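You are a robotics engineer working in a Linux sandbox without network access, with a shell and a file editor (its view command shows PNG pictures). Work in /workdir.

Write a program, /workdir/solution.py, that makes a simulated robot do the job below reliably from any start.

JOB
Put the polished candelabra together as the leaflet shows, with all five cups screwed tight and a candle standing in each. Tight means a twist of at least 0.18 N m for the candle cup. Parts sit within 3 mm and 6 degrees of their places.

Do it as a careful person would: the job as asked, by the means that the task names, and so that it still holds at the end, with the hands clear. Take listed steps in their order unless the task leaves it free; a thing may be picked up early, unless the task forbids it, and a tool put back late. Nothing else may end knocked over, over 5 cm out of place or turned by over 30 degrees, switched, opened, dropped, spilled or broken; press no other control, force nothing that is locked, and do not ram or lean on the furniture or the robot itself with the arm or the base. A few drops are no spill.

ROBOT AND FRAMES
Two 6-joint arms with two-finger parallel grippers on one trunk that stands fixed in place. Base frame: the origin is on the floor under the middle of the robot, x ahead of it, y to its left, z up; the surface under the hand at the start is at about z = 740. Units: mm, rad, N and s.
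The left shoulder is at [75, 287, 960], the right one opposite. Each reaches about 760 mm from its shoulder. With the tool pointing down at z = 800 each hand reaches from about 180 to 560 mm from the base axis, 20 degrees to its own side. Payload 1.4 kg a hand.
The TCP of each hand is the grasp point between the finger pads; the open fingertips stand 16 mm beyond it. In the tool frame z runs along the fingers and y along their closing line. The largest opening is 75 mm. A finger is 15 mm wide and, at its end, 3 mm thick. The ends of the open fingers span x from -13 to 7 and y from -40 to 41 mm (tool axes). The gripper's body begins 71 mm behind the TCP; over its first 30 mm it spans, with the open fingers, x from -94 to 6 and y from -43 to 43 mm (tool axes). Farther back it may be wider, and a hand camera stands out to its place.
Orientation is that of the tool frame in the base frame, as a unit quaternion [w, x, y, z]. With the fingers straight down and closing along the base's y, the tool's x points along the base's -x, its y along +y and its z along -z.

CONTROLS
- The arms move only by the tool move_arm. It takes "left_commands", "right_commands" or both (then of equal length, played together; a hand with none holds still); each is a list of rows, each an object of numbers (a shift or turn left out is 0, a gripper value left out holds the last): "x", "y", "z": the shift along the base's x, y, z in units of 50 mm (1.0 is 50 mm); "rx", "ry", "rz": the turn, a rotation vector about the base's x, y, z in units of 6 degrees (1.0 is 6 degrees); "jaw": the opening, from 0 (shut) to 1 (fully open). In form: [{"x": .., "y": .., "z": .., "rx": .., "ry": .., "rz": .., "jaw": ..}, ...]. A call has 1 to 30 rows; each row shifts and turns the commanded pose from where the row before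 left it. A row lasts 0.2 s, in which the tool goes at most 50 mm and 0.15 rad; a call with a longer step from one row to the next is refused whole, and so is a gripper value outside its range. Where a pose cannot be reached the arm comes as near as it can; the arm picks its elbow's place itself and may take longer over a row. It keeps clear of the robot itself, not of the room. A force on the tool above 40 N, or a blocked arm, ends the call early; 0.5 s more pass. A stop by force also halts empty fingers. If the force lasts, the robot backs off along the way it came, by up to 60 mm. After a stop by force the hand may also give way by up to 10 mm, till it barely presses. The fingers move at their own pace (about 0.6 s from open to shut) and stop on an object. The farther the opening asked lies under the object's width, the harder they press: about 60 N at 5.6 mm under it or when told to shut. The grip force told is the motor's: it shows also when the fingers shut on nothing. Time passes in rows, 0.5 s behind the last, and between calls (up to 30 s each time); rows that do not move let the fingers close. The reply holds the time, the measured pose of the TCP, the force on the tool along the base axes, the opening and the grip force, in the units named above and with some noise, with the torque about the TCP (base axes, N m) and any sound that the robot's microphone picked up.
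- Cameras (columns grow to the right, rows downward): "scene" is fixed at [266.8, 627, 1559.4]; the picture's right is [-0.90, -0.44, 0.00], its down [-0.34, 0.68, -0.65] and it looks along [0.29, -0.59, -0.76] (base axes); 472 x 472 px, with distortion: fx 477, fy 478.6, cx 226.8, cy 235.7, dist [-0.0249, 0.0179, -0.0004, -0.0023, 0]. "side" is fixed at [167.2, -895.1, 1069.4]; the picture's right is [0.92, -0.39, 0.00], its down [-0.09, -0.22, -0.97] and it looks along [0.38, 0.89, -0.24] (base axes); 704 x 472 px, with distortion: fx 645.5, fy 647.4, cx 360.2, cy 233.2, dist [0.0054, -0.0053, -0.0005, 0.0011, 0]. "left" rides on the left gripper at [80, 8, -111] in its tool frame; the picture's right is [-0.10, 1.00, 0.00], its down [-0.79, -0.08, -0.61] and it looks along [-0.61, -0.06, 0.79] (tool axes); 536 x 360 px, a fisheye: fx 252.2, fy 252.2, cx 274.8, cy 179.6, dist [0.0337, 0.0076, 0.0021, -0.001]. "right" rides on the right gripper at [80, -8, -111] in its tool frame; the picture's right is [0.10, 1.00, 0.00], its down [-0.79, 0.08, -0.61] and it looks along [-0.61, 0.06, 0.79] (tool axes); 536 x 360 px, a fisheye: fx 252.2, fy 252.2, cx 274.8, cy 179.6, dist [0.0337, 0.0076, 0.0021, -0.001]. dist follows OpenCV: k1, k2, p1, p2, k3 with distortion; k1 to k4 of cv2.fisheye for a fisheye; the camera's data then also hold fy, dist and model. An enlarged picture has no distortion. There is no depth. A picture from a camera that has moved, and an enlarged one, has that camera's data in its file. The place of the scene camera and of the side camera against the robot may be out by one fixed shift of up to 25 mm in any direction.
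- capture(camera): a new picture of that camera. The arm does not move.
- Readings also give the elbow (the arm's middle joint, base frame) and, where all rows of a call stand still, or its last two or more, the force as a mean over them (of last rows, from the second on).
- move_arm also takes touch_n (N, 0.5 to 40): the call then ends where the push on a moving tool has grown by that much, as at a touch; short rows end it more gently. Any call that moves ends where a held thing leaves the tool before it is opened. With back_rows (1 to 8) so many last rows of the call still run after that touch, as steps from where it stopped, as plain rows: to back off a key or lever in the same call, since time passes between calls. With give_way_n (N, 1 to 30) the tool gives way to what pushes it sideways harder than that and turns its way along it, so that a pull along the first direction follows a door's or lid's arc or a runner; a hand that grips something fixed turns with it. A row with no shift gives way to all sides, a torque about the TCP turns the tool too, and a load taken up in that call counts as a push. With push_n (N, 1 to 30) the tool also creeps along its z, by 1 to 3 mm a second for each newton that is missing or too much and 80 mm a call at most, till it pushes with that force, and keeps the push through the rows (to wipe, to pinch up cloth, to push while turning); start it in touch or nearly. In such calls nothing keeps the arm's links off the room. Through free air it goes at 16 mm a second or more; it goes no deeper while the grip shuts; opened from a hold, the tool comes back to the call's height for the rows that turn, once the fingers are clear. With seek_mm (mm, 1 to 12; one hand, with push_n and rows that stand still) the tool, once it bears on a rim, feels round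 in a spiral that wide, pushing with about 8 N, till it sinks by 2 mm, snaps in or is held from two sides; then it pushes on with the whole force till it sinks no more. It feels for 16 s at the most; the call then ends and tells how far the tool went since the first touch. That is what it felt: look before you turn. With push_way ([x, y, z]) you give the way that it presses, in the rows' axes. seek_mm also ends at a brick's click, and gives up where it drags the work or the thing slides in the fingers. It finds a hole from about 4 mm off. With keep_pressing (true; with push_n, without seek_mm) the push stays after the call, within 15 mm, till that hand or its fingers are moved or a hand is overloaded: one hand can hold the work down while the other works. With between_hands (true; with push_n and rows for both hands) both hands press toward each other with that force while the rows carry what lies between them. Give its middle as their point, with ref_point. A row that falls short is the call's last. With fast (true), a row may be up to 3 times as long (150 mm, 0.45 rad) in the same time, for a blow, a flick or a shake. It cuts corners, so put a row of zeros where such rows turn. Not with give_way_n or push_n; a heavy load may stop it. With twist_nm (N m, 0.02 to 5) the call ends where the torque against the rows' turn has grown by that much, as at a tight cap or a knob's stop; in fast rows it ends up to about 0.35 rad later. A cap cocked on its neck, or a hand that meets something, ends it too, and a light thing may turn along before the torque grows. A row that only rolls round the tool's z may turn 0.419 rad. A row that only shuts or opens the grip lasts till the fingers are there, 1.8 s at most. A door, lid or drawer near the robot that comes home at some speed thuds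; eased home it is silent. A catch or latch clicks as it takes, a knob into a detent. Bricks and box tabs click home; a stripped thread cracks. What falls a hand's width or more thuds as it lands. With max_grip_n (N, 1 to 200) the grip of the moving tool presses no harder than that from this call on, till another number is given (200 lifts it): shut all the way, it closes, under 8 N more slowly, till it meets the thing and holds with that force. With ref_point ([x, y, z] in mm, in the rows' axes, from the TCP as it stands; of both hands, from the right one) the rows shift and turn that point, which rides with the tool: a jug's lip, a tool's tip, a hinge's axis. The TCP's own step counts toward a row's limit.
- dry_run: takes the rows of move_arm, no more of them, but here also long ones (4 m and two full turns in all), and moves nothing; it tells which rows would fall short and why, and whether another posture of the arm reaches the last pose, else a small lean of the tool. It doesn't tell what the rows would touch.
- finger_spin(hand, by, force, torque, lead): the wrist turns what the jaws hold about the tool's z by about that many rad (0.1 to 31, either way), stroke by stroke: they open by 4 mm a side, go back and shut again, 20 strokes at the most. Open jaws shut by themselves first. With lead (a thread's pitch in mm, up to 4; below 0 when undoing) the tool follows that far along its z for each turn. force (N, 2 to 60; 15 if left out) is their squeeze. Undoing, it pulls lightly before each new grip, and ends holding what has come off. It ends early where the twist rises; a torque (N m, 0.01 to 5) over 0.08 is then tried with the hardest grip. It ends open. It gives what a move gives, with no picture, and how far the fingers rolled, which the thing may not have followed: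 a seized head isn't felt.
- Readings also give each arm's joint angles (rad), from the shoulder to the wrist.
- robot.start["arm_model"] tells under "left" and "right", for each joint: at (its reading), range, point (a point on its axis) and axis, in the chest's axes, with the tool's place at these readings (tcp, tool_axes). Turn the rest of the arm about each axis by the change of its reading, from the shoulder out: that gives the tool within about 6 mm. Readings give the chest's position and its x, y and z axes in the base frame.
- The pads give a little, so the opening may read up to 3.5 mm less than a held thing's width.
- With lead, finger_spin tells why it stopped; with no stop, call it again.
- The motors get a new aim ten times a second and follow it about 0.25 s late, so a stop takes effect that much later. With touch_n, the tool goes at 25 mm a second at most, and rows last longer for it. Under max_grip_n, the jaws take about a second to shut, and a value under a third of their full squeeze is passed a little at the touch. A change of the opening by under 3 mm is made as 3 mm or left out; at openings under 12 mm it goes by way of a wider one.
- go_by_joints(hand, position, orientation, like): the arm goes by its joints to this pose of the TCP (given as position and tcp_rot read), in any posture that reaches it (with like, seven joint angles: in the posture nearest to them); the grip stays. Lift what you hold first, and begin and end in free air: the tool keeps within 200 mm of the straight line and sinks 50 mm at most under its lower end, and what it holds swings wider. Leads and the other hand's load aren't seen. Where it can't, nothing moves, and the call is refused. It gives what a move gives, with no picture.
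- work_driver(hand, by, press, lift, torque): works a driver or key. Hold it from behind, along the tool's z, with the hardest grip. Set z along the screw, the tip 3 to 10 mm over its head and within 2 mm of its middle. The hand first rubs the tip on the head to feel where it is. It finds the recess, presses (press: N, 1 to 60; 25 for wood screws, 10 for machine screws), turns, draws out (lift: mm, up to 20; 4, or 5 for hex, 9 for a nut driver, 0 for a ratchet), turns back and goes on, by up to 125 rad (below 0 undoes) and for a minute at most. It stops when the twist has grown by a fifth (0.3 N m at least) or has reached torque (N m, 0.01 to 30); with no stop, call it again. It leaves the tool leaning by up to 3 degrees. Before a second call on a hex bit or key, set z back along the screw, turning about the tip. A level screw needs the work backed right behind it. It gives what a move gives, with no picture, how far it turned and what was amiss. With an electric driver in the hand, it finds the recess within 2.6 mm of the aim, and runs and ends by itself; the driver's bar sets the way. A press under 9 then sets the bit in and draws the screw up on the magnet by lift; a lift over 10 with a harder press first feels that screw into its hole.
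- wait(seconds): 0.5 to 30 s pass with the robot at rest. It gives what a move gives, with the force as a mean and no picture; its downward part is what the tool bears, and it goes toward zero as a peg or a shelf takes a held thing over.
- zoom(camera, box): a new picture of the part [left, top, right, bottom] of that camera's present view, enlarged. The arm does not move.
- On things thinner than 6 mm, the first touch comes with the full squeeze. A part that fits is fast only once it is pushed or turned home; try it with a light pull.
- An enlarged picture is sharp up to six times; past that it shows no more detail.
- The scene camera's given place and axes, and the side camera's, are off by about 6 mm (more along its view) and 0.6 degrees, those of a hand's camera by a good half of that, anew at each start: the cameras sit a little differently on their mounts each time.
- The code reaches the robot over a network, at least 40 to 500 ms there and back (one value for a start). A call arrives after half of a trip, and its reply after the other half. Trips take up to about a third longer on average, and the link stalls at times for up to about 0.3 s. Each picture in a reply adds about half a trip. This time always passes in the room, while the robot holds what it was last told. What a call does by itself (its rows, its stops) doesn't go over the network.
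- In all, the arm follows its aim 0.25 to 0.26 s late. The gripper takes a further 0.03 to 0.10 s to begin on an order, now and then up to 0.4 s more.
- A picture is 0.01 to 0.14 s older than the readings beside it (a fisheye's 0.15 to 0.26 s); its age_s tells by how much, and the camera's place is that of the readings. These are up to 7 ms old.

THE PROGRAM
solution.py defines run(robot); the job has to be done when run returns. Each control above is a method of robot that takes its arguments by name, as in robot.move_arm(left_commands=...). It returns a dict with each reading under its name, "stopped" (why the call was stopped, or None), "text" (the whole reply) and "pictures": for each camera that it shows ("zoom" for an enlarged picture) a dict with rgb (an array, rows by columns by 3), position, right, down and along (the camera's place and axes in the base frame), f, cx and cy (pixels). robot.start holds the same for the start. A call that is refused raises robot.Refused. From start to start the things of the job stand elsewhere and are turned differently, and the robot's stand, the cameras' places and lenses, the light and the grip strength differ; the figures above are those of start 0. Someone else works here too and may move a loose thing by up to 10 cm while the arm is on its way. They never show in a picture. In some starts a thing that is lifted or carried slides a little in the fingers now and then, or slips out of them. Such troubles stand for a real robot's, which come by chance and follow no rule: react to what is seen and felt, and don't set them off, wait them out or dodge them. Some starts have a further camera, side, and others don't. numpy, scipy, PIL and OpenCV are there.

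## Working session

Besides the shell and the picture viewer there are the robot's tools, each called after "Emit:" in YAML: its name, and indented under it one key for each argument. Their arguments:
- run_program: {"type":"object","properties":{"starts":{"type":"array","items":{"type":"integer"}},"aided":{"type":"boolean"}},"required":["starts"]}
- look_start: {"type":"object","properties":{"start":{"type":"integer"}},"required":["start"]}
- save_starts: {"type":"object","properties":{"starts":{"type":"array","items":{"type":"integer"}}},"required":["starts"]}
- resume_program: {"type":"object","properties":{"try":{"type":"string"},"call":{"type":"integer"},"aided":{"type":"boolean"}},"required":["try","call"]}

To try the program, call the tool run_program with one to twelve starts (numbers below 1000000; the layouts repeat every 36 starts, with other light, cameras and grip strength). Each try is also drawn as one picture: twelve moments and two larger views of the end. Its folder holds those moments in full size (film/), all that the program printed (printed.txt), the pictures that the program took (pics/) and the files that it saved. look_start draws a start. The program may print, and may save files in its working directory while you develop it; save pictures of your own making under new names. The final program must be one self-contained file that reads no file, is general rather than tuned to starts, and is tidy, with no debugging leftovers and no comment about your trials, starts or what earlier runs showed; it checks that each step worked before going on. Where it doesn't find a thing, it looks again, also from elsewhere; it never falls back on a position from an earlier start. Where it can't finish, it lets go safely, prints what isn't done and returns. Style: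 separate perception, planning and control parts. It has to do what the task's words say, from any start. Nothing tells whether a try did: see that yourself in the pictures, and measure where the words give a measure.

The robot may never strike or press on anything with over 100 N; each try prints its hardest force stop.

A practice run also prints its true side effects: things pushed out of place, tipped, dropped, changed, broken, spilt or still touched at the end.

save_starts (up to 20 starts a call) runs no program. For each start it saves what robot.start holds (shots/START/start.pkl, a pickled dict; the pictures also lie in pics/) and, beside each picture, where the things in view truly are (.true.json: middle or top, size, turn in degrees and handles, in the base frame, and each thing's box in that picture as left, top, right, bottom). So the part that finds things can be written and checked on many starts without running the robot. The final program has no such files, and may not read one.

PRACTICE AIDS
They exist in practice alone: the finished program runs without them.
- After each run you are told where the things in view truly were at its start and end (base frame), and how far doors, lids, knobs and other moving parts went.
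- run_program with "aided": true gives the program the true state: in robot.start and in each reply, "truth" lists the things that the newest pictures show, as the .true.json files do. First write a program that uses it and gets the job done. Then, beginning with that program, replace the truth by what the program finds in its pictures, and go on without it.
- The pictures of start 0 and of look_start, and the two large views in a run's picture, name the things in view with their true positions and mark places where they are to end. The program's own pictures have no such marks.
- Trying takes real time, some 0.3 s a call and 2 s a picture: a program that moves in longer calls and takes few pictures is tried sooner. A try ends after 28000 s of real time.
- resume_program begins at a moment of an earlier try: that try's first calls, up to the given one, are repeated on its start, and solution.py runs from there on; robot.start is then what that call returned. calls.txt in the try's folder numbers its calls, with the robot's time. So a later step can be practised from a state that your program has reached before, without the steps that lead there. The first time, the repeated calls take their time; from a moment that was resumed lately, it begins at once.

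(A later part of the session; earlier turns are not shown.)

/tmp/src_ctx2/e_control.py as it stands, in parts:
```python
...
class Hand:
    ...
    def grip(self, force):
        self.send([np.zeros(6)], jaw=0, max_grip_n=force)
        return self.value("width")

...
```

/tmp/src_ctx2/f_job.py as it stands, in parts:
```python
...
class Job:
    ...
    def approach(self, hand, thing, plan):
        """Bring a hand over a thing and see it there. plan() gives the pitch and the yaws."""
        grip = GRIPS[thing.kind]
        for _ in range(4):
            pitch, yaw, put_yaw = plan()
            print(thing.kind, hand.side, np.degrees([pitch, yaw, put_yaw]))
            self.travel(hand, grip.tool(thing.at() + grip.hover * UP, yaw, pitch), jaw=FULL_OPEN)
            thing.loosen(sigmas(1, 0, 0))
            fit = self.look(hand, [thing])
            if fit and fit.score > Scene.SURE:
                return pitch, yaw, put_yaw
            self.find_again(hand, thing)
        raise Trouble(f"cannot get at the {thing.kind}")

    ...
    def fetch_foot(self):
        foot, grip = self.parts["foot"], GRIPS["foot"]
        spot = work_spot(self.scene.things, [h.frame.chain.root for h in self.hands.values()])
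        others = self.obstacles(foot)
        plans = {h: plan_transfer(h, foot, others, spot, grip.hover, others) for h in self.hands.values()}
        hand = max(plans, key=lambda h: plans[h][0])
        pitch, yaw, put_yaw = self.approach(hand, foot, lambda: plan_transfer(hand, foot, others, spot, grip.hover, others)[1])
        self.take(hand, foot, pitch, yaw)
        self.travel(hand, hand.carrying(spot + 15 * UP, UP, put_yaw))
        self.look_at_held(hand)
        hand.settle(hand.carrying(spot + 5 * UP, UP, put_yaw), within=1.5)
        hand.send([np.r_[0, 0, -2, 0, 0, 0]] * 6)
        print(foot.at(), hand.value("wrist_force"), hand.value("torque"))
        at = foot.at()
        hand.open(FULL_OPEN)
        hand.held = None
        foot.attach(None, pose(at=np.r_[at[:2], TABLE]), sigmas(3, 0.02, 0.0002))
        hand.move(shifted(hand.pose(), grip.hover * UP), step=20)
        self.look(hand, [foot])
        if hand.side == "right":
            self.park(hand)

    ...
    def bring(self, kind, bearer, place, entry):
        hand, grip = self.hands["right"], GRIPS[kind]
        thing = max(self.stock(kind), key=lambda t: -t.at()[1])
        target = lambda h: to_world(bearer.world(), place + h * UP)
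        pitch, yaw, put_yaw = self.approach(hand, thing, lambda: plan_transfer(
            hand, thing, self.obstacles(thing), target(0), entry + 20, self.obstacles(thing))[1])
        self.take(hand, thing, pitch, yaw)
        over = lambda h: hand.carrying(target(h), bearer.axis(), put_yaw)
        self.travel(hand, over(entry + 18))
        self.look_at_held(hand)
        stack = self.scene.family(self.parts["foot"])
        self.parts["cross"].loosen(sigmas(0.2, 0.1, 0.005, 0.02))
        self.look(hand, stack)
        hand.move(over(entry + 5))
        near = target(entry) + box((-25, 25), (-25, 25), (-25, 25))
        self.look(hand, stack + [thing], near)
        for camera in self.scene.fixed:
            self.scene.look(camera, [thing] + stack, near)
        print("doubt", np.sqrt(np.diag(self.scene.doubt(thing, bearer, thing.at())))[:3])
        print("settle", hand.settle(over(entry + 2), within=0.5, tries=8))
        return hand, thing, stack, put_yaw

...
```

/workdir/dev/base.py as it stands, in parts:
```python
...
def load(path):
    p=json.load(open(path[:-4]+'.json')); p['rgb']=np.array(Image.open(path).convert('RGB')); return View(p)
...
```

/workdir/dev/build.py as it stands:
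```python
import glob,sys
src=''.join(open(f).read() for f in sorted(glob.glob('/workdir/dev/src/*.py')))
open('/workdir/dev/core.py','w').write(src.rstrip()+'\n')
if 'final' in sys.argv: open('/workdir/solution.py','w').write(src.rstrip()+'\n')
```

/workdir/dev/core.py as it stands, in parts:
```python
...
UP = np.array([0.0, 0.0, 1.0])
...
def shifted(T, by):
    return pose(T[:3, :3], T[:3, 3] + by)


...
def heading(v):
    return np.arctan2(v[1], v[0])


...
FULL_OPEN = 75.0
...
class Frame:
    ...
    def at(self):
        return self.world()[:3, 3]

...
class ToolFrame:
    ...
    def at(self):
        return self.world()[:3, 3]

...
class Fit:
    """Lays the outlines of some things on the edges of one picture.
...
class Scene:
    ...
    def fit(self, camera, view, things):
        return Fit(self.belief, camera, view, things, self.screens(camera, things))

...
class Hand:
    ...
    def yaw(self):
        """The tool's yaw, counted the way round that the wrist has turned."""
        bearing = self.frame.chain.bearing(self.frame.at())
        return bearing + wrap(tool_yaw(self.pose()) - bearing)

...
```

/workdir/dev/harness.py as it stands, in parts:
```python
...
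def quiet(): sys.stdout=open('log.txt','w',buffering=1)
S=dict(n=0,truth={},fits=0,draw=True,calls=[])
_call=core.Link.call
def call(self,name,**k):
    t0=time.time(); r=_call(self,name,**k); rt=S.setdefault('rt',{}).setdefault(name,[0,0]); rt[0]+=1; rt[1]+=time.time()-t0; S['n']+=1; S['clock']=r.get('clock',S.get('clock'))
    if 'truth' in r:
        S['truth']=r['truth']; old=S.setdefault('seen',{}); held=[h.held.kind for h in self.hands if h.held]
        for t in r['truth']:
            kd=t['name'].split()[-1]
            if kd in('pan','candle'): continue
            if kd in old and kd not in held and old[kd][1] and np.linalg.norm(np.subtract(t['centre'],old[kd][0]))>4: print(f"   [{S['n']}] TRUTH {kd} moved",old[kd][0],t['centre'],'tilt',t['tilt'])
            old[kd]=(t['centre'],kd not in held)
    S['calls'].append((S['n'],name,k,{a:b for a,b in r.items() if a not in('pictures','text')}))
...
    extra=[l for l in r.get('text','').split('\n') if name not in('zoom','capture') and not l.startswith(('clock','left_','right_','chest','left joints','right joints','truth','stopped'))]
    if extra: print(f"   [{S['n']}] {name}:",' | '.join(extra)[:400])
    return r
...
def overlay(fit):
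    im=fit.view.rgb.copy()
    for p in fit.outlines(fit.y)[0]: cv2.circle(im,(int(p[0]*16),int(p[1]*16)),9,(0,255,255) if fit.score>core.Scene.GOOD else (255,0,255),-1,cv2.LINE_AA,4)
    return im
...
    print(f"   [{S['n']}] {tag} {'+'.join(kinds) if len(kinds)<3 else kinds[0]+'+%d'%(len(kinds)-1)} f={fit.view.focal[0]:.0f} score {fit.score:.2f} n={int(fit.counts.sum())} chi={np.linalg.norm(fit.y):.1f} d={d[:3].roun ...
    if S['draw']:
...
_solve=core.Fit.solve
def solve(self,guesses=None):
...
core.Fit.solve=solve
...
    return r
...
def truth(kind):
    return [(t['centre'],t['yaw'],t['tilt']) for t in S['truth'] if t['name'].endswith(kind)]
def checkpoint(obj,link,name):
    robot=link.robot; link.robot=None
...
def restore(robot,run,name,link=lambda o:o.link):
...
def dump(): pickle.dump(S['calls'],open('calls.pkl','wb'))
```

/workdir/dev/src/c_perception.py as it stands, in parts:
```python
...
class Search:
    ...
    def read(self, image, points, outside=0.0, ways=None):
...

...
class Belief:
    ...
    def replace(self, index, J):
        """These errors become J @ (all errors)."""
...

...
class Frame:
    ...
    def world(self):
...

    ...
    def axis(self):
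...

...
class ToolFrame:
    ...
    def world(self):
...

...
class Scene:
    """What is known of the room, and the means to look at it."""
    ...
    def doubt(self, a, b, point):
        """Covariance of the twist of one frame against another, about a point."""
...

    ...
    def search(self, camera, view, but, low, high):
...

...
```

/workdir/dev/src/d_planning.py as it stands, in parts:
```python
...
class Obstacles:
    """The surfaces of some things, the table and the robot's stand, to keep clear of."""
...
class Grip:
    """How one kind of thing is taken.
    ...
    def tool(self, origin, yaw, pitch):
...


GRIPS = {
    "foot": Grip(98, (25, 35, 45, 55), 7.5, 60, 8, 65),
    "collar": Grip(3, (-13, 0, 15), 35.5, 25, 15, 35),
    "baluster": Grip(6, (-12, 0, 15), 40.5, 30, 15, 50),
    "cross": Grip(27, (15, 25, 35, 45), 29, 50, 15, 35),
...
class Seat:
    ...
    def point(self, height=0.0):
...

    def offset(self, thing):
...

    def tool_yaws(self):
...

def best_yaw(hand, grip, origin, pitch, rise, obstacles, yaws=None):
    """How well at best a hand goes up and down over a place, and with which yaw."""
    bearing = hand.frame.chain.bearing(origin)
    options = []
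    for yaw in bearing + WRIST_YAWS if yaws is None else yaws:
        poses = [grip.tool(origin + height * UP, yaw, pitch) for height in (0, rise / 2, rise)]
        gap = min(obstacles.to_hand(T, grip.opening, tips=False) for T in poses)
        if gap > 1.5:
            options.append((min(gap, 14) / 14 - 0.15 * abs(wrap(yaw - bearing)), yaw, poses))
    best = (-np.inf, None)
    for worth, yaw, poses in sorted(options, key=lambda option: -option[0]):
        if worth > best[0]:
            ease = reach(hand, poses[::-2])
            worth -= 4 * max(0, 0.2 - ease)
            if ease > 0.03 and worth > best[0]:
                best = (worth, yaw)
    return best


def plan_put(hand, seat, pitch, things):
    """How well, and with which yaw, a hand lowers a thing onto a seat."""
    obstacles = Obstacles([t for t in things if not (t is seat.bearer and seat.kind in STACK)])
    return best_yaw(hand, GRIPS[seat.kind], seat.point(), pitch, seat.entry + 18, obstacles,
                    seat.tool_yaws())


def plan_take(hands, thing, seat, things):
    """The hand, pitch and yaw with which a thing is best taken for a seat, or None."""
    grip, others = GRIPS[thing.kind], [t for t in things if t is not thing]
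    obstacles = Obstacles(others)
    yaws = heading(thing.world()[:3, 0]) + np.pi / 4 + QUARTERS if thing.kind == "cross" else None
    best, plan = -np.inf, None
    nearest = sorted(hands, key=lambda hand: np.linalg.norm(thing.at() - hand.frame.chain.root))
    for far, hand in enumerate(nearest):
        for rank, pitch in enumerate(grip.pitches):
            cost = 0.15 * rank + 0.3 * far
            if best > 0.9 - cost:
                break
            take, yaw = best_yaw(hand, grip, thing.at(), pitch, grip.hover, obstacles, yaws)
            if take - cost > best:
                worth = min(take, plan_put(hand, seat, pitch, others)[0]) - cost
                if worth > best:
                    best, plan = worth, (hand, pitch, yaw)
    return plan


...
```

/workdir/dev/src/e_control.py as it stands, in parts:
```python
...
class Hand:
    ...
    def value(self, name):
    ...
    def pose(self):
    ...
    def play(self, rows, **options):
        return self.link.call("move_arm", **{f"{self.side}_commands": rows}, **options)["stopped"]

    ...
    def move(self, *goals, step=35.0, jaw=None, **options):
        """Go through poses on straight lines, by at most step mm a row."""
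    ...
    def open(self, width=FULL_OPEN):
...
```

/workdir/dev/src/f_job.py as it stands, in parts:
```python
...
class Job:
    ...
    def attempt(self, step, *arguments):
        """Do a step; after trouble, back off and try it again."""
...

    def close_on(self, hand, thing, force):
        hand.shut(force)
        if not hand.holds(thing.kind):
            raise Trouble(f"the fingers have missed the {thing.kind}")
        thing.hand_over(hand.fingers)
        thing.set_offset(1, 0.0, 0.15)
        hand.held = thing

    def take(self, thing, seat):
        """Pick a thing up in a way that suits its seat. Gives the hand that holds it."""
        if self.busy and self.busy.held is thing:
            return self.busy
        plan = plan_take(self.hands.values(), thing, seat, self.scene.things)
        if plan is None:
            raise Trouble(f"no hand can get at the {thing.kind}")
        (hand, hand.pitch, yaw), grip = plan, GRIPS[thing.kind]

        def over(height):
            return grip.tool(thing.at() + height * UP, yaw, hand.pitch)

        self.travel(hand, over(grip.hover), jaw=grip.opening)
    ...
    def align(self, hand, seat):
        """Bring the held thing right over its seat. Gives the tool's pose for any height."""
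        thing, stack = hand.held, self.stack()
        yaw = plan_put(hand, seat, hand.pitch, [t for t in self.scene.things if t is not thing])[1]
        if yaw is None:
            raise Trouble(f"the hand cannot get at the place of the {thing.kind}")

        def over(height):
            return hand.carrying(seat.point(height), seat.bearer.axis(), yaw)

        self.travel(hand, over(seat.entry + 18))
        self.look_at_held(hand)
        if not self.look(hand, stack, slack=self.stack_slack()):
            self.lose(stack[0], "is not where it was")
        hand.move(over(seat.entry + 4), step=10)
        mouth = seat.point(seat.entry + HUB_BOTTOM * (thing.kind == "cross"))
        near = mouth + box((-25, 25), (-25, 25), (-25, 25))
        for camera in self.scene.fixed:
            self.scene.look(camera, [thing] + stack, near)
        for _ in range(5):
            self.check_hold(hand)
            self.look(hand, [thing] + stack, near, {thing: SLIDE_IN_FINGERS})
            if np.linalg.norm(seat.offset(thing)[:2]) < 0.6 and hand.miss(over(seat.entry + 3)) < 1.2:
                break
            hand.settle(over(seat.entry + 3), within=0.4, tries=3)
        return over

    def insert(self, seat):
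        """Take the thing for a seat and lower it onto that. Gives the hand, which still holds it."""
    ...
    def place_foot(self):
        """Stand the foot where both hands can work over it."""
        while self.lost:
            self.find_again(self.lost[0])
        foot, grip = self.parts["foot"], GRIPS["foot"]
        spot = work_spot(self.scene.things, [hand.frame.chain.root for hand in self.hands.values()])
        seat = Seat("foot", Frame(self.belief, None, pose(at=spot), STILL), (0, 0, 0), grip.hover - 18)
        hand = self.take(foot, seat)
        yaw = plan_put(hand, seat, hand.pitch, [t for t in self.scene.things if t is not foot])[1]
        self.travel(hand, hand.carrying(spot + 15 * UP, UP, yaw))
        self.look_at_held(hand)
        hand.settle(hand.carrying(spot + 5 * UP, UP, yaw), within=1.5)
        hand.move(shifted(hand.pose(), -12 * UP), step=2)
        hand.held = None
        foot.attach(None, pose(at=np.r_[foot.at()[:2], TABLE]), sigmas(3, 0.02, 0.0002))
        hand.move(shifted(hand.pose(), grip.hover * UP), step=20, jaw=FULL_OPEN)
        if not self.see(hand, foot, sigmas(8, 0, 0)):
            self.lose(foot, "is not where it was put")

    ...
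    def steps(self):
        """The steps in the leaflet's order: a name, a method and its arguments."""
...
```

```bash
cd /workdir
python3 - <<'E'
p='/workdir/dev/harness.py'; s=open(p).read()
s=s.replace("r=_call(self,name,**k); S['n']+=1;","t0=time.time(); r=_call(self,name,**k); rt=S.setdefault('rt',{}).setdefault(name,[0,0]); rt[0]+=1; rt[1]+=time.time()-t0; S['n']+=1;")
s=s.replace("""    if r.get('stopped'): print(f"   [{S['n']}] {name} STOPPED:",r['stopped'])""","""    if r.get('stopped'): print(f"   [{S['n']}] STOPPED:",r['stopped'].replace('; the commanded pose is now the measured one',''))""")
a=s.index('_solve=core.Fit.solve'); b=s.index('def truth(kind)')
s=s[:a]+'''def report(fit,tag):
    S['fits']+=1; kinds=[t.kind for t in fit.things]; d=(fit.spread@fit.y).reshape(-1,6)[0]
    print(f"   [{S['n']}] {tag} {'+'.join(kinds) if len(kinds)<3 else kinds[0]+'+%d'%(len(kinds)-1)} f={fit.view.focal[0]:.0f} score {fit.score:.2f} n={int(fit.counts.sum())} chi={np.linalg.norm(fit.y):.1f} d={d[:3].round(1)} {np.degrees(d[3:]).round(1)}")
    if S['draw']:
        os.makedirs('ov',exist_ok=True); cv2.imwrite(f"ov/{S['n']:04d}_{S['fits']:04d}_{kinds[0]}.jpg",overlay(fit)[...,::-1],[cv2.IMWRITE_JPEG_QUALITY,88])
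_solve=core.Fit.solve
def solve(self,guesses=None):
    r=_solve(self,guesses); S.setdefault('recent',[]).append(self); del S['recent'][:-4]; return r
core.Fit.solve=solve
_accept=core.Scene.accept
def accept(self,camera,fit):
    rec=[f for f in S['recent'] if f.view is fit.view]
    report(fit,camera.name+(' SLIPPED(%.2f)'%rec[0].score if len(rec)>1 and fit is rec[-1] and not S.get('ident') else '')); return _accept(self,camera,fit)
core.Scene.accept=accept
_observe=core.Scene.observe
def observe(self,camera,view,things,slack=None):
    r=_observe(self,camera,view,things,slack)
    if r is None and view is not None: report(S['recent'][-1],camera.name+' MISS')
    return r
core.Scene.observe=observe
_identify=core.Scene.identify
def identify(self,camera,thing,cands):
    S['ident']=1; r=_identify(self,camera,thing,cands); S['ident']=0
    print(f"   [{S['n']}] identify {thing.kind} by {camera.name}:",r,[(round(float(w),2),T[:3,3].round().tolist()) for w,T in cands],'->',thing.at() if r else ''); return r
core.Scene.identify=identify
'''+s[b:]
open(p,'w').write(s)
E
cat > dev/devjob.py <<'E'
"dev: tracing and step checkpoints"
from harness import *
import traceback
def wrapm(cls,name,after):
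    f=getattr(cls,name)
    def g(self,*a,**k):
        r=f(self,*a,**k); after(self,r,*a,**k); return r
    setattr(cls,name,g)
def P(*a): print(f"  [{S['n']}]",*a)
wrapm(Job,'take',lambda j,h,thing,seat:P('took',thing.kind,h.side,'pitch %.0f'%np.degrees(h.pitch),'w',h.value('width'),'in hand',thing.local[:3,3],'axis',np.degrees(thing.axis()[:2])))
wrapm(Job,'align',lambda j,r,h,seat:P('aligned',seat.offset(h.held)-seat.entry*UP,'doubt',np.sqrt(np.diag(j.scene.doubt(h.held,seat.bearer,h.held.at())))[:3],'in hand',h.held.local[:3,3]))
wrapm(Job,'insert',lambda j,h,seat:P('inserted',seat.offset(h.held),np.degrees(h.held.axis()[:2]),'F',h.value('wrist_force')))
wrapm(Job,'confirm',lambda j,r,seat,*a:P('confirmed',seat.kind,seat.offset(seat.thing),'cross yaw %.0f'%np.degrees(heading(j.parts['cross'].world()[:3,0])),'foot',j.parts['foot'].at()[:2]))
_t=Job.tighten
def tighten(self,hand,seat,low,idle):
    n=len(S['calls']); y=hand.yaw(); r=_t(self,hand,seat,low,idle)
    P('TIGHTEN',r,'idle %.2f'%idle,'h %.1f'%seat.offset(hand.held)[2],'turn %.0f'%np.degrees(y-hand.yaw()),[c[3][hand.side+'_torque'][2] for c in S['calls'][n:] if c[1]=='move_arm'],'side',seat.offset(hand.held)[:2]); return r
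Job.tighten=tighten
wrapm(Job,'close_on',lambda j,r,h,thing,f:thing.kind=='cup' and P('gripped cup z %.1f'%thing.at()[2],thing.local[:3,3]))
_ps=core.plan_strokes
def ps(*a):
    r=_ps(*a); P('strokes',np.degrees(r)); return r
core.plan_strokes=ps
_b=Job.back_off
def back_off(self):
    P('TROUBLE',repr(sys.exc_info()[1])); return _b(self)
Job.back_off=back_off
_studs=Job.studs
def studs(self,kind,*a,**k):
    c=self.__dict__.setdefault('dev_studs',{})
    if kind not in c: c[kind]=_studs(self,kind,*a,**k)
    return c[kind]
Job.studs=studs
def devrun(robot,run=None,ck=None,until=None,noside=False,hook=None):
    quiet(); t0=time.time(); c0=time.process_time(); out='done'
    if run: job=restore(robot,run,ck)
    else:
        job=Job(robot); job.dev_done=[]
        if noside: job.scene.fixed=[c for c in job.scene.fixed if c.name!='side']
    if hook: hook(job)
    try:
        for name,*step in job.steps():
            if name in job.dev_done: continue
            print(f"STEP {name}")
            job.attempt(*step); job.dev_done.append(name)
            tag=name.replace(' of 5','').replace('the ','').replace(' ','')
            checkpoint(job,job.link,tag)
            if tag==until: break
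    except Trouble as e: out=f'GAVE UP at {name}: {e}'
    except Exception: out=f'CRASH at {name}'; traceback.print_exc(file=sys.stdout)
    dump(); print('END',out,'real %.0f cpu %.0f'%(time.time()-t0,time.process_time()-c0),{k:(v[0],round(v[1])) for k,v in S['rt'].items()})
    print(out,file=sys.__stdout__)
E
cat > dev/sum.py <<'E'
import sys,glob,re
pat=sys.argv[1] if len(sys.argv)>1 else sorted(glob.glob('/workdir/runs/*'))[-1].split('/')[-1][:3]
keys=sys.argv[2] if len(sys.argv)>2 else 'TROUBLE|END|SLIPPED|TRUTH|Traceback|Error|heard|sound|thud|crack'
for d in sorted(glob.glob(f'/workdir/runs/{pat}*')):
    print('##',d.split('/')[-1]); step=''
    for l in open(d+'/log.txt'):
        if l.startswith('STEP'): step=l[5:].strip()
        elif re.search(keys,l): print('  ',step,'|',l.strip()[:210])
E
cat > solution.py <<'E'
import sys; sys.path.insert(0,'/workdir/dev')
from devjob import *
def run(robot): devrun(robot)
E
python3 -c "import solution"
```

```text
(no output)
```

Emit:
run_program:
  starts: [0]

```text
start 0: the program ran to its end; ended at 356 s after 266 calls; force stops 0; side effects: cand vase is still touched; picture: runs/017_start0/film.png
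truly, at the start (base frame, mm): candelabra foot middle [560.0, 41.0, 816.0], turned -106.0 degrees; brass collar middle [337.0, 119.0, 750.0], turned -128.0 degrees; brass baluster middle [418.0, 253.0, 761.0], turned -80.0 degrees; brass sleeve middle [361.0, 270.0, 757.0], turned -60.0 degrees; brass arm cross middle [573.0, 294.0, 765.0], turned -63.0 degrees; drip pan middle [428.0, -130.0, 762.0], turned -68.0 degrees; red candle middle [498.0, -101.0, 793.0], turned -68.0 degrees; drip pan middle [453.0, -190.0, 762.0], turned -68.0 degrees; red candle middle [522.0, -162.0, 793.0], turned -68.0 degrees; drip pan middle [478.0, -250.0, 762.0], turned -68.0 degrees; red candle middle [547.0, -222.0, 793.0], turned -68.0 degrees; drip pan middle [502.0, -310.0, 762.0], turned -68.0 degrees; red candle middle [572.0, -282.0, 793.0], turned -68.0 degrees; drip pan middle [527.0, -370.0, 762.0], turned -68.0 degrees; red candle middle [597.0, -342.0, 793.0], turned -68.0 degrees; candle cup middle [359.0, -158.0, 768.0], turned -68.0 degrees
truly, at the end (base frame, mm): candelabra foot middle [277.0, 9.0, 816.0], turned -138.0 degrees; brass collar middle [277.0, 9.0, 772.0], turned -67.0 degrees; brass baluster middle [276.0, 9.0, 924.0], turned -132.0 degrees; brass sleeve middle [361.0, 270.0, 757.0], turned -60.0 degrees; brass arm cross middle [573.0, 294.0, 765.0], turned -63.0 degrees; drip pan middle [428.0, -130.0, 762.0], turned -68.0 degrees; red candle middle [498.0, -101.0, 793.0], turned -68.0 degrees; drip pan middle [453.0, -190.0, 762.0], turned -68.0 degrees; red candle middle [522.0, -162.0, 793.0], turned -68.0 degrees; drip pan middle [478.0, -250.0, 762.0], turned -68.0 degrees; red candle middle [547.0, -222.0, 793.0], turned -68.0 degrees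; drip pan middle [502.0, -310.0, 762.0], turned -68.0 degrees; red candle middle [572.0, -282.0, 793.0], turned -68.0 degrees; drip pan middle [527.0, -370.0, 762.0], turned -68.0 degrees; red candle middle [597.0, -342.0, 793.0], turned -68.0 degrees; candle cup middle [359.0, -158.0, 768.0], turned -68.0 degrees
GAVE UP at the baluster: the baluster does not go down
```

```bash
cd /workdir; python3 dev/sum.py "" 2>/dev/null | tail -0; python3 dev/sum.py 017
```

```text
## 017_start0
   standing the foot | [67] TROUBLE Trouble('the foot is not where it was put')
   the baluster | [143] TROUBLE Trouble('the baluster does not go down')
   the baluster | [164] TROUBLE Trouble('the baluster does not go down')
   the baluster | [184] TROUBLE Trouble('the baluster does not go down')
   the baluster | [208] TROUBLE Trouble('the baluster does not go down')
   the baluster | [227] TROUBLE Trouble('the baluster does not go down')
   the baluster | [246] TROUBLE Trouble('the baluster does not go down')
   the baluster | [265] TROUBLE Trouble('the baluster does not go down')
   the baluster | END GAVE UP at the baluster: the baluster does not go down real 400 cpu 50 {'zoom': (103, 77), 'move_arm': (153, 267), 'capture': (10, 7)}
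```

```bash
cd /workdir && sed -n '/STEP standing/,/\[185\]/p' runs/017*/log.txt | cut -c1-200; python3 - <<'E'
import pickle,numpy as np
c=pickle.load(open('/workdir/runs/017_start0/calls.pkl','rb'))
for n,name,k,r in c:
    if name=='move_arm' and (108<=n<=116 or 136<=n<=144 or 160<=n<=165):
        rows=k['left_commands']; print(n,r['clock'],len(rows),np.round([sum(x.get(a,0) for x in rows)*50 for a in 'xyz'],1),k.get('touch_n'),r['left_position'],r['left_wrist_force'],r['stopped'])
E
```

```text
STEP standing the foot
   [51] left foot f=634 score 0.81 n=446 chi=1.3 d=[-0.  -0.2  2.3] [-0.2 -0.   0. ]
   [53] left foot f=390 score 0.73 n=500 chi=1.3 d=[ 0.4  0.4 -0.4] [ 0.  0. -0.]
   [62] left foot f=381 score 0.76 n=436 chi=4.3 d=[ 2.4 -1.6  0.8] [-0.9 -1.   0.1]
  [62] took foot left pitch 35 w 7.8 in hand [54.16 -0.   97.22] axis [ 1.04 -0.2 ]
   [64] left foot f=383 score 0.77 n=440 chi=1.2 d=[ 0.2 -0.2 -0.1] [-0.3 -0.   0. ]
  [67] TROUBLE Trouble('the foot is not where it was put')
   [70] identify foot by left: False [] -> 
   [72] scene foot f=2651 score 0.77 n=612 chi=0.4 d=[-2.1 -0.7  0.3] [-0.  0.  0.]
   [72] identify foot by scene: True [(0.84, [279.0, 3.0, 740.0])] -> [277.18   2.38 740.  ]
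   [74] left foot f=667 score 0.77 n=507 chi=1.4 d=[1.2 0.8 0.4] [-0.  -0.1  0. ]
   [76] left foot f=396 score 0.74 n=516 chi=1.8 d=[-1.  -0.1  0.1] [ 0. -0.  0.]
   [82] left foot f=387 score 0.77 n=427 chi=4.4 d=[ 1.4 -2.2  0.6] [-1.  -0.4  0. ]
  [82] took foot left pitch 25 w 7.8 in hand [ 38.87   0.03 104.92] axis [-0.08  0.52]
   [84] left foot f=388 score 0.77 n=433 chi=0.5 d=[ 0.1 -0.1 -0.1] [-0.1 -0.1  0. ]
   [88] left foot f=627 score 0.78 n=445 chi=1.4 d=[-0.7  0.7  0.6] [-0.  -0.1  0. ]
== checkpoint standingfoot after call 88 clock 119.3
STEP the collar
   [90] left collar f=1541 score 0.72 n=427 chi=2.5 d=[-1.4  2.3  1. ] [0.4 0.3 0. ]
   [92] left collar f=1436 score 0.66 n=423 chi=2.0 d=[-0.2  0.4  0.9] [-0.2 -0.2  0. ]
   [96] left collar f=1402 score 0.68 n=369 chi=0.6 d=[ 0.1 -0.2  0. ] [ 0.1  0.2 -0. ]
  [96] took collar left pitch -13 w 35.5 in hand [-0.51 -0.07 18.82] axis [-0.16  0.24]
   [98] left collar f=1436 score 0.59 n=370 chi=0.8 d=[-0.   0.   0.2] [ 0.  -0.2 -0. ]
   [99] left foot f=1133 score 0.75 n=594 chi=1.7 d=[-0.2 -2.   0.6] [-0.2 -0.  -0. ]
   [101] scene collar+foot f=2648 score 0.74 n=310 chi=1.3 d=[ 0.2 -0.   0.1] [ 0.  -0.2  0. ]
   [102] side collar+foot f=3652 score 0.83 n=281 chi=2.0 d=[ 0.4 -0.  -0.1] [ 0.1 -0.1 -0. ]
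   [103] left collar+foot f=882 score 0.73 n=672 chi=2.6 d=[ 0.1 -0.  -0.3] [ 0.1 -0.1  0. ]
  [103] aligned [-0.37  0.12  3.83] doubt [0.12 0.17 0.13] in hand [-0.64 -0.05 18.76]
  [106] inserted [-0.45  0.16  0.1 ] [ 0.43 -0.11] F [0.5, -0.4, 2.3]
   [108] left foot+collar f=1487 score 0.73 n=1143 chi=1.6 d=[-0.2 -0.5  0.2] [-0.  -0.2 -0. ]
  [108] confirmed collar [ 0.09 -0.01  0.1 ] cross yaw 27 foot [273.21   5.51]
== checkpoint collar after call 108 clock 154.6
STEP the baluster
   [110] left baluster f=1485 score 0.68 n=438 chi=0.9 d=[ 0.5  0.1 -0.3] [-0.1  0.1 -0. ]
   [113] left baluster f=1122 score 0.60 n=436 chi=0.9 d=[-0.1  0.3 -0.2] [ 0.1  0.1 -0. ]
   [117] left baluster f=1083 score 0.56 n=407 chi=1.5 d=[-0.8  0.1  0.2] [0.3 0.  0. ]
  [117] took baluster left pitch 0 w 38.8 in hand [ 2.73  0.04 21.1 ] axis [ 0.05 -0.25]
   [119] left baluster f=1109 score 0.60 n=407 chi=1.3 d=[-0.   0.2  0.3] [ 0.  -0.1  0. ]
   [120] left foot+collar f=923 score 0.76 n=861 chi=1.8 d=[ 1.   0.4 -0.5] [ 0.  -0.2  0. ]
   [122] scene baluster+2 f=2648 score 0.74 n=501 chi=2.3 d=[-0.3  1.5  0.2] [-0.1 -0.1 -0. ]
   [123] side baluster+2 f=3652 score 0.74 n=207 chi=1.6 d=[0.2 0.7 0.1] [-0.1 -0.  -0. ]
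   [124] left baluster+2 f=780 score 0.69 n=872 chi=1.1 d=[0. 0. 0.] [ 0.1 -0.   0. ]
   [128] left baluster+2 f=765 score 0.69 n=871 chi=1.1 d=[ 0. -0. -0.] [ 0.  0. -0.]
   [131] left baluster+2 f=772 score 0.69 n=871 chi=3.1 d=[ 0. -0. -0.] [ 0. -0.  0.]
   [134] left baluster+2 f=772 score 0.70 n=871 chi=0.8 d=[ 0. -0. -0.] [ 0. -0. -0.]
  [134] aligned [-0.14  0.33  3.15] doubt [0.18 0.26 0.31] in hand [ 2.87  0.1  20.88]
   [136] STOPPED: stopped in row 18 (left hand): the force on the tool changed by as much as was asked; the commanded pose now lies on the row's line, as far along as the tool got
   [138] STOPPED: stopped in row 4 (left hand): the force on the tool changed by as much as was asked; the commanded pose now lies on the row's line, as far along as the tool got
   [140] STOPPED: stopped in row 5 (left hand): the force on the tool changed by as much as was asked; the commanded pose now lies on the row's line, as far along as the tool got
   [142] STOPPED: stopped in row 5 (left hand): the force on the tool changed by as much as was asked; the commanded pose now lies on the row's line, as far along as the tool got
  [143] TROUBLE Trouble('the baluster does not go down')
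  [144] took baluster left pitch 0 w 38.8 in hand [ 2.87  0.1  20.88] axis [-0.23 -0.06]
   [146] left baluster f=1118 score 0.62 n=407 chi=0.7 d=[-0.   0.1  0.1] [ 0.1  0.  -0. ]
   [147] left foot+collar f=911 score 0.78 n=841 chi=1.1 d=[-0.2 -0.3  0. ] [-0.1  0.1 -0. ]
   [149] scene baluster+2 f=2648 score 0.73 n=505 chi=1.7 d=[-0.5  0.9  0.7] [ 0.1 -0.1  0. ]
   [150] side baluster+2 f=3652 score 0.75 n=207 chi=1.1 d=[ 0.1  0.8 -0. ] [-0.1 -0.  -0. ]
   [151] left baluster+2 f=796 score 0.69 n=889 chi=1.1 d=[ 0. -0. -0.] [0. 0. 0.]
   [155] left baluster+2 f=772 score 0.69 n=873 chi=0.8 d=[ 0. -0. -0.] [ 0. -0. -0.]
  [155] aligned [0.18 0.01 2.39] doubt [0.17 0.24 0.28] in hand [ 2.96  0.12 20.8 ]
   [157] STOPPED: stopped in row 18 (left hand): the force on the tool changed by as much as was asked; the commanded pose now lies on the row's line, as far along as the tool got
   [159] STOPPED: stopped in row 4 (left hand): the force on the tool changed by as much as was asked; the commanded pose now lies on the row's line, as far along as the tool got
   [161] STOPPED: stopped in row 4 (left hand): the force on the tool changed by as much as was asked; the commanded pose now lies on the row's line, as far along as the tool got
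   [163] STOPPED: stopped in row 4 (left hand): the force on the tool changed by as much as was asked; the commanded pose now lies on the row's line, as far along as the tool got
  [164] TROUBLE Trouble('the baluster does not go down')
  [165] took baluster left pitch 0 w 38.8 in hand [ 2.96  0.12 20.8 ] axis [-0.07  0.12]
   [167] left baluster f=1118 score 0.62 n=407 chi=0.5 d=[-0.   0.1  0.1] [ 0.1  0.  -0. ]
   [168] left foot+collar f=905 score 0.76 n=837 chi=1.2 d=[ 0.2 -0.3  0.3] [-0.1 -0.1 -0. ]
   [170] scene baluster+2 f=2648 score 0.73 n=506 chi=1.9 d=[-0.4  1.3  0.5] [ 0.  -0.1  0. ]
   [171] side baluster+2 f=3652 score 0.76 n=207 chi=1.1 d=[0.1 0.9 0. ] [-0.1 -0.   0. ]
   [172] left baluster+2 f=796 score 0.70 n=890 chi=1.0 d=[ 0. -0. -0.] [0. 0. 0.]
   [175] left baluster+2 f=772 score 0.69 n=874 chi=0.7 d=[ 0. -0. -0.] [ 0. -0.  0.]
  [175] aligned [-0.05 -0.3   2.88] doubt [0.16 0.22 0.25] in hand [ 3.02  0.13 20.78]
   [177] STOPPED: stopped in row 17 (left hand): the force on the tool changed by as much as was asked; the commanded pose now lies on the row's line, as far along as the tool got
   [179] STOPPED: stopped in row 4 (left hand): the force on the tool changed by as much as was asked; the commanded pose now lies on the row's line, as far along as the tool got
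   [181] STOPPED: stopped in row 5 (left hand): the force on the tool changed by as much as was asked; the commanded pose now lies on the row's line, as far along as the tool got
   [183] STOPPED: stopped in row 5 (left hand): the force on the tool changed by as much as was asked; the commanded pose now lies on the row's line, as far along as the tool got
  [184] TROUBLE Trouble('the baluster does not go down')
  [185] took baluster left pitch 0 w 38.8 in hand [ 3.02  0.13 20.78] axis [-0.05 -0.2 ]
109 159.2 16 [ 136.4  241.  -115. ] None [414.4, 253.8, 817.3] [0.1, 0.4, 1.6] None
111 160.6 3 [ 3.8 -1.  -4.5] None [418.0, 252.1, 812.0] [-3.6, 1.6, 1.2] None
112 164.0 14 [  0.2   0.6 -47.2] 20 [420.1, 252.8, 764.8] [0.4, 0.7, 1.8] None
114 165.4 3 [-1.9  1.6 -2.2] None [418.7, 254.3, 762.8] [-0.6, -0.1, 1.7] None
115 167.4 3 [0. 0. 0.] None [419.7, 254.7, 761.5] [3.7, -1.4, 2.6] None
116 169.2 6 [-0.1 -0.7 15. ] None [418.6, 254.5, 772.8] [0.8, 0.3, -5.6] None
136 193.2 22 [ -0.4  -1.  -88.6] 15 [279.3, 8.5, 830.2] [0.1, 0.2, 1.5] stopped in row 18 (left hand): the force on the tool changed by as much as was asked; the commanded pose now lies on the row's line, as far along as the tool got
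137 194.2 2 [0. 0. 0.] None [279.2, 8.8, 830.1] [-1.9, 2.5, 1.7] None
138 195.5 8 [  0.6   1.1 -19.9] 15 [279.3, 8.7, 830.2] [-0.1, -0.4, 1.6] stopped in row 4 (left hand): the force on the tool changed by as much as was asked; the commanded pose now lies on the row's line, as far along as the tool got
139 196.5 2 [0. 0. 0.] None [279.4, 8.7, 830.2] [0.7, 0.0, 2.0] None
140 198.1 15 [ -0.1  -0.2 -27.1] 12 [279.2, 8.6, 830.3] [3.0, -1.9, 2.8] stopped in row 5 (left hand): the force on the tool changed by as much as was asked; the commanded pose now lies on the row's line, as far along as the tool got
141 199.0 2 [0. 0. 0.] None [279.1, 8.7, 830.2] [1.4, -1.6, 3.0] None
142 200.6 15 [  1.4   0.7 -27.1] 12 [279.5, 8.6, 830.2] [-0.4, 1.5, 1.7] stopped in row 5 (left hand): the force on the tool changed by as much as was asked; the commanded pose now lies on the row's line, as far along as the tool got
143 201.6 2 [0. 0. 0.] None [279.2, 9.2, 830.2] [-1.7, 2.4, 2.2] None
144 205.6 17 [  1.1   1.4 100.1] None [282.0, 8.5, 926.4] [-0.9, -0.1, -5.1] None
160 224.4 2 [0. 0. 0.] None [280.3, 9.4, 830.3] [-1.7, 2.9, 2.1] None
161 226.0 15 [  0.5   0.2 -27.3] 12 [279.9, 9.0, 830.4] [-1.8, 2.0, 0.9] stopped in row 4 (left hand): the force on the tool changed by as much as was asked; the commanded pose now lies on the row's line, as far along as the tool got
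162 227.0 2 [0. 0. 0.] None [280.4, 10.2, 830.3] [-2.6, 4.1, 0.3] None
163 228.4 15 [  0.9  -0.1 -27.3] 12 [280.3, 9.8, 830.3] [3.2, -3.0, 4.0] stopped in row 4 (left hand): the force on the tool changed by as much as was asked; the commanded pose now lies on the row's line, as far along as the tool got
164 229.3 2 [0. 0. 0.] None [280.3, 9.8, 830.3] [2.5, -3.6, 2.5] None
165 233.3 17 [  1.    1.4 100.1] None [282.1, 10.4, 928.1] [0.0, 1.5, -4.2] None
```

```bash
cd /workdir && python3 - <<'E'
p='/workdir/dev/src/d_planning.py'; s=open(p).read()
s=s.replace('Grip(3, (-13, 0, 15), 35.5','Grip(3, (-13,), 35.5').replace('Grip(6, (-12, 0, 15), 40.5','Grip(6, (-12,), 40')
a=s.index('def plan_put('); b=s.index('def plan_take(')
s=s[:a]+'''def plan_put(hand, seat, pitch, obstacles):
    """How well, and with which yaw, a hand lowers a thing onto a seat."""
    return best_yaw(hand, GRIPS[seat.kind], seat.point(), pitch, seat.entry + 18, obstacles,
                    seat.tool_yaws())


'''+s[b:]
s=s.replace('def plan_take(hands, thing, seat, things):','def plan_take(hands, thing, seat, obstacles):')
s=s.replace('''    grip, others = GRIPS[thing.kind], [t for t in things if t is not thing]
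    obstacles = Obstacles(others)
''','''    grip = GRIPS[thing.kind]
''').replace('plan_put(hand, seat, pitch, others)','plan_put(hand, seat, pitch, obstacles)')
s=s.replace('''GRIPS = {''','''# Collar and baluster need a negative pitch, so that the rod passes in front of the palm.
GRIPS = {''')
s=s.replace('''        if gap > 1.5:
            options.append((min(gap, 14) / 14 - 0.15''','''        if gap > 1.5:
            options.append((min(gap, 14) / 14 - 0.15''')
open(p,'w').write(s)
p='/workdir/dev/src/f_job.py'; s=open(p).read()
s=s.replace('plan_take(self.hands.values(), thing, seat, self.scene.things)','plan_take(self.hands.values(), thing, seat, self.obstacles(thing))')
s=s.replace('[t for t in self.scene.things if t is not thing])[1]','self.obstacles(thing))[1]').replace('[t for t in self.scene.things if t is not foot])[1]','self.obstacles(foot))[1]')
s=s.replace('''        hand = self.take(foot, seat)
''','''        if not foot.parent and np.linalg.norm(foot.at() - spot) < 12:
            return
        hand = self.take(foot, seat)
''')
s=s.replace('''        hand.move(shifted(hand.pose(), grip.hover * UP), step=20, jaw=FULL_OPEN)
''','''        hand.open()
        hand.move(grip.tool(foot.at() + grip.hover * UP, yaw, grip.pitches[0]), step=20)
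''')
open(p,'w').write(s)
E
python3 dev/build.py
```

```text
(no output)
```

Emit:
run_program:
  starts: [0,1,2,3]

```text
start 0: the program ran to its end; ended at 360 s after 288 calls; force stops 0; side effects: cand pan1 is still touched; picture: runs/018_start0/film.png
truly, at the start (base frame, mm): candelabra foot middle [560.0, 41.0, 816.0], turned -106.0 degrees; brass collar middle [337.0, 119.0, 750.0], turned -128.0 degrees; brass baluster middle [418.0, 253.0, 761.0], turned -80.0 degrees; brass sleeve middle [361.0, 270.0, 757.0], turned -60.0 degrees; brass arm cross middle [573.0, 294.0, 765.0], turned -63.0 degrees; drip pan middle [428.0, -130.0, 762.0], turned -68.0 degrees; red candle middle [498.0, -101.0, 793.0], turned -68.0 degrees; drip pan middle [453.0, -190.0, 762.0], turned -68.0 degrees; red candle middle [522.0, -162.0, 793.0], turned -68.0 degrees; drip pan middle [478.0, -250.0, 762.0], turned -68.0 degrees; red candle middle [547.0, -222.0, 793.0], turned -68.0 degrees; drip pan middle [502.0, -310.0, 762.0], turned -68.0 degrees; red candle middle [572.0, -282.0, 793.0], turned -68.0 degrees; drip pan middle [527.0, -370.0, 762.0], turned -68.0 degrees; red candle middle [597.0, -342.0, 793.0], turned -68.0 degrees; candle cup middle [359.0, -158.0, 768.0], turned -68.0 degrees
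truly, at the end (base frame, mm): candelabra foot middle [283.0, 4.0, 816.0], turned -134.0 degrees; brass collar middle [282.0, 4.0, 772.0], turned 143.0 degrees; brass baluster middle [282.0, 5.0, 803.0], turned -145.0 degrees; brass sleeve middle [283.0, 5.0, 863.0], turned -107.0 degrees; brass arm cross middle [282.0, 4.0, 830.0], turned -54.0 degrees; drip pan middle [283.0, 4.0, 884.0], turned -118.0 degrees; red candle middle [498.0, -101.0, 793.0], turned -68.0 degrees; drip pan middle [352.0, 55.0, 879.0], turned -2.0 degrees; red candle middle [522.0, -162.0, 793.0], turned -68.0 degrees; drip pan middle [478.0, -250.0, 762.0], turned -68.0 degrees; red candle middle [547.0, -222.0, 793.0], turned -68.0 degrees; drip pan middle [502.0, -310.0, 762.0], turned -68.0 degrees; red candle middle [572.0, -282.0, 793.0], turned -68.0 degrees; drip pan middle [527.0, -370.0, 762.0], turned -68.0 degrees; red candle middle [597.0, -342.0, 793.0], turned -68.0 degrees; candle cup middle [359.0, -158.0, 768.0], turned -68.0 degrees
GAVE UP at pan 2 of 5: the foot is not where it was

start 1: the program ran to its end; ended at 1454 s after 692 calls; force stops 0; side effects: cand candle0 is still touched; picture: runs/018_start1/film.png
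truly, at the start (base frame, mm): candelabra foot middle [468.0, 48.0, 816.0], turned -75.0 degrees; brass collar middle [395.0, 192.0, 750.0], turned -98.0 degrees; brass baluster middle [331.0, 147.0, 761.0], turned -112.0 degrees; brass sleeve middle [352.0, 277.0, 757.0], turned -57.0 degrees; brass arm cross middle [574.0, 307.0, 765.0], turned -44.0 degrees; drip pan middle [544.0, -138.0, 762.0], turned -83.0 degrees; red candle middle [618.0, -129.0, 793.0], turned -83.0 degrees; drip pan middle [551.0, -202.0, 762.0], turned -83.0 degrees; red candle middle [626.0, -194.0, 793.0], turned -83.0 degrees; drip pan middle [559.0, -267.0, 762.0], turned -83.0 degrees; red candle middle [633.0, -258.0, 793.0], turned -83.0 degrees; drip pan middle [566.0, -331.0, 762.0], turned -83.0 degrees; red candle middle [641.0, -323.0, 793.0], turned -83.0 degrees; drip pan middle [574.0, -396.0, 762.0], turned -83.0 degrees; red candle middle [648.0, -387.0, 793.0], turned -83.0 degrees; candle cup middle [469.0, -147.0, 768.0], turned -83.0 degrees
truly, at the end (base frame, mm): candelabra foot middle [279.0, -2.0, 816.0], turned -98.0 degrees; brass collar middle [279.0, -1.0, 772.0], turned 157.0 degrees; brass baluster middle [279.0, -2.0, 803.0], turned -54.0 degrees; brass sleeve middle [279.0, -2.0, 863.0], turned -98.0 degrees; brass arm cross middle [279.0, -2.0, 830.0], turned -140.0 degrees; drip pan middle [279.0, -2.0, 884.0], turned -120.0 degrees; red candle middle [344.0, 53.0, 940.0], turned -52.0 degrees; drip pan middle [344.0, 53.0, 846.0], turned -1.0 degrees; red candle middle [626.0, -194.0, 793.0], turned -83.0 degrees; drip pan middle [225.0, 63.0, 846.0], turned -22.0 degrees; red candle middle [633.0, -258.0, 793.0], turned -83.0 degrees; drip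 pan middle [334.0, -66.0, 846.0], turned 9.0 degrees; red candle middle [641.0, -323.0, 793.0], turned -83.0 degrees; drip pan middle [215.0, -56.0, 846.0], turned 4.0 degrees; red candle middle [648.0, -387.0, 793.0], turned -83.0 degrees; candle cup middle [279.0, -2.0, 901.0], turned -82.0 degrees
GAVE UP at candle 1 of 5: the foot is not where it was

start 2: the program ran to its end; ended at 1312 s after 738 calls; force stops 0; side effects: cand candle0 is still touched; picture: runs/018_start2/film.png
truly, at the start (base frame, mm): candelabra foot middle [572.0, 58.0, 816.0], turned -91.0 degrees; brass collar middle [441.0, 182.0, 750.0], turned -75.0 degrees; brass baluster middle [366.0, 210.0, 761.0], turned -66.0 degrees; brass sleeve middle [419.0, 326.0, 757.0], turned -61.0 degrees; brass arm cross middle [616.0, 283.0, 765.0], turned -45.0 degrees; drip pan middle [500.0, -71.0, 762.0], turned -94.0 degrees; red candle middle [574.0, -75.0, 793.0], turned -94.0 degrees; drip pan middle [496.0, -135.0, 762.0], turned -94.0 degrees; red candle middle [570.0, -140.0, 793.0], turned -94.0 degrees; drip pan middle [492.0, -200.0, 762.0], turned -94.0 degrees; red candle middle [566.0, -205.0, 793.0], turned -94.0 degrees; drip pan middle [488.0, -265.0, 762.0], turned -94.0 degrees; red candle middle [563.0, -270.0, 793.0], turned -94.0 degrees; drip pan middle [484.0, -330.0, 762.0], turned -94.0 degrees; red candle middle [559.0, -335.0, 793.0], turned -94.0 degrees; candle cup middle [425.0, -66.0, 768.0], turned -94.0 degrees
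truly, at the end (base frame, mm): candelabra foot middle [279.0, 20.0, 816.0], turned -119.0 degrees; brass collar middle [279.0, 20.0, 772.0], turned -42.0 degrees; brass baluster middle [279.0, 20.0, 803.0], turned -162.0 degrees; brass sleeve middle [279.0, 20.0, 863.0], turned -124.0 degrees; brass arm cross middle [279.0, 20.0, 830.0], turned -146.0 degrees; drip pan middle [278.0, 21.0, 884.0], turned -116.0 degrees; red candle middle [350.0, 67.0, 940.0], turned -66.0 degrees; drip pan middle [349.0, 67.0, 846.0], turned -3.0 degrees; red candle middle [570.0, -140.0, 793.0], turned -94.0 degrees; drip pan middle [232.0, 90.0, 846.0], turned 50.0 degrees; red candle middle [566.0, -205.0, 793.0], turned -94.0 degrees; drip pan middle [326.0, -50.0, 846.0], turned -10.0 degrees; red candle middle [562.0, -270.0, 793.0], turned -94.0 degrees; drip pan middle [209.0, -27.0, 846.0], turned -10.0 degrees; red candle middle [558.0, -335.0, 793.0], turned -94.0 degrees; candle cup middle [279.0, 20.0, 901.0], turned -92.0 degrees
GAVE UP at candle 1 of 5: the foot is not where it was

start 3: the program ran to its end; ended at 1354 s after 749 calls; force stops 0; side effects: cand candle0 is still touched; picture: runs/018_start3/film.png
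truly, at the start (base frame, mm): candelabra foot middle [511.0, 49.0, 816.0], turned -84.0 degrees; brass collar middle [384.0, 51.0, 750.0], turned -106.0 degrees; brass baluster middle [312.0, 179.0, 761.0], turned -58.0 degrees; brass sleeve middle [405.0, 195.0, 757.0], turned -83.0 degrees; brass arm cross middle [585.0, 298.0, 765.0], turned -71.0 degrees; drip pan middle [572.0, -106.0, 762.0], turned -110.0 degrees; red candle middle [643.0, -131.0, 793.0], turned -110.0 degrees; drip pan middle [550.0, -167.0, 762.0], turned -110.0 degrees; red candle middle [621.0, -192.0, 793.0], turned -110.0 degrees; drip pan middle [528.0, -228.0, 762.0], turned -110.0 degrees; red candle middle [599.0, -253.0, 793.0], turned -110.0 degrees; drip pan middle [506.0, -289.0, 762.0], turned -110.0 degrees; red candle middle [576.0, -315.0, 793.0], turned -110.0 degrees; drip pan middle [484.0, -350.0, 762.0], turned -110.0 degrees; red candle middle [554.0, -376.0, 793.0], turned -110.0 degrees; candle cup middle [502.0, -80.0, 768.0], turned -110.0 degrees
truly, at the end (base frame, mm): candelabra foot middle [278.0, -17.0, 816.0], turned -113.0 degrees; brass collar middle [278.0, -18.0, 772.0], turned -45.0 degrees; brass baluster middle [278.0, -18.0, 803.0], turned 0.0 degrees; brass sleeve middle [278.0, -17.0, 863.0], turned -125.0 degrees; brass arm cross middle [277.0, -17.0, 830.0], turned -136.0 degrees; drip pan middle [278.0, -18.0, 884.0], turned -119.0 degrees; red candle middle [340.0, 43.0, 941.0], turned -64.0 degrees; drip pan middle [339.0, 41.0, 846.0], turned -125.0 degrees; red candle middle [621.0, -192.0, 793.0], turned -110.0 degrees; drip pan middle [218.0, 44.0, 846.0], turned -73.0 degrees; red candle middle [598.0, -253.0, 793.0], turned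 -110.0 degrees; drip pan middle [336.0, -79.0, 846.0], turned 8.0 degrees; red candle middle [576.0, -314.0, 793.0], turned -110.0 degrees; drip pan middle [216.0, -75.0, 846.0], turned -127.0 degrees; red candle middle [554.0, -376.0, 793.0], turned -110.0 degrees; candle cup middle [278.0, -17.0, 901.0], turned -86.0 degrees
GAVE UP at candle 1 of 5: the foot is not where it was
```

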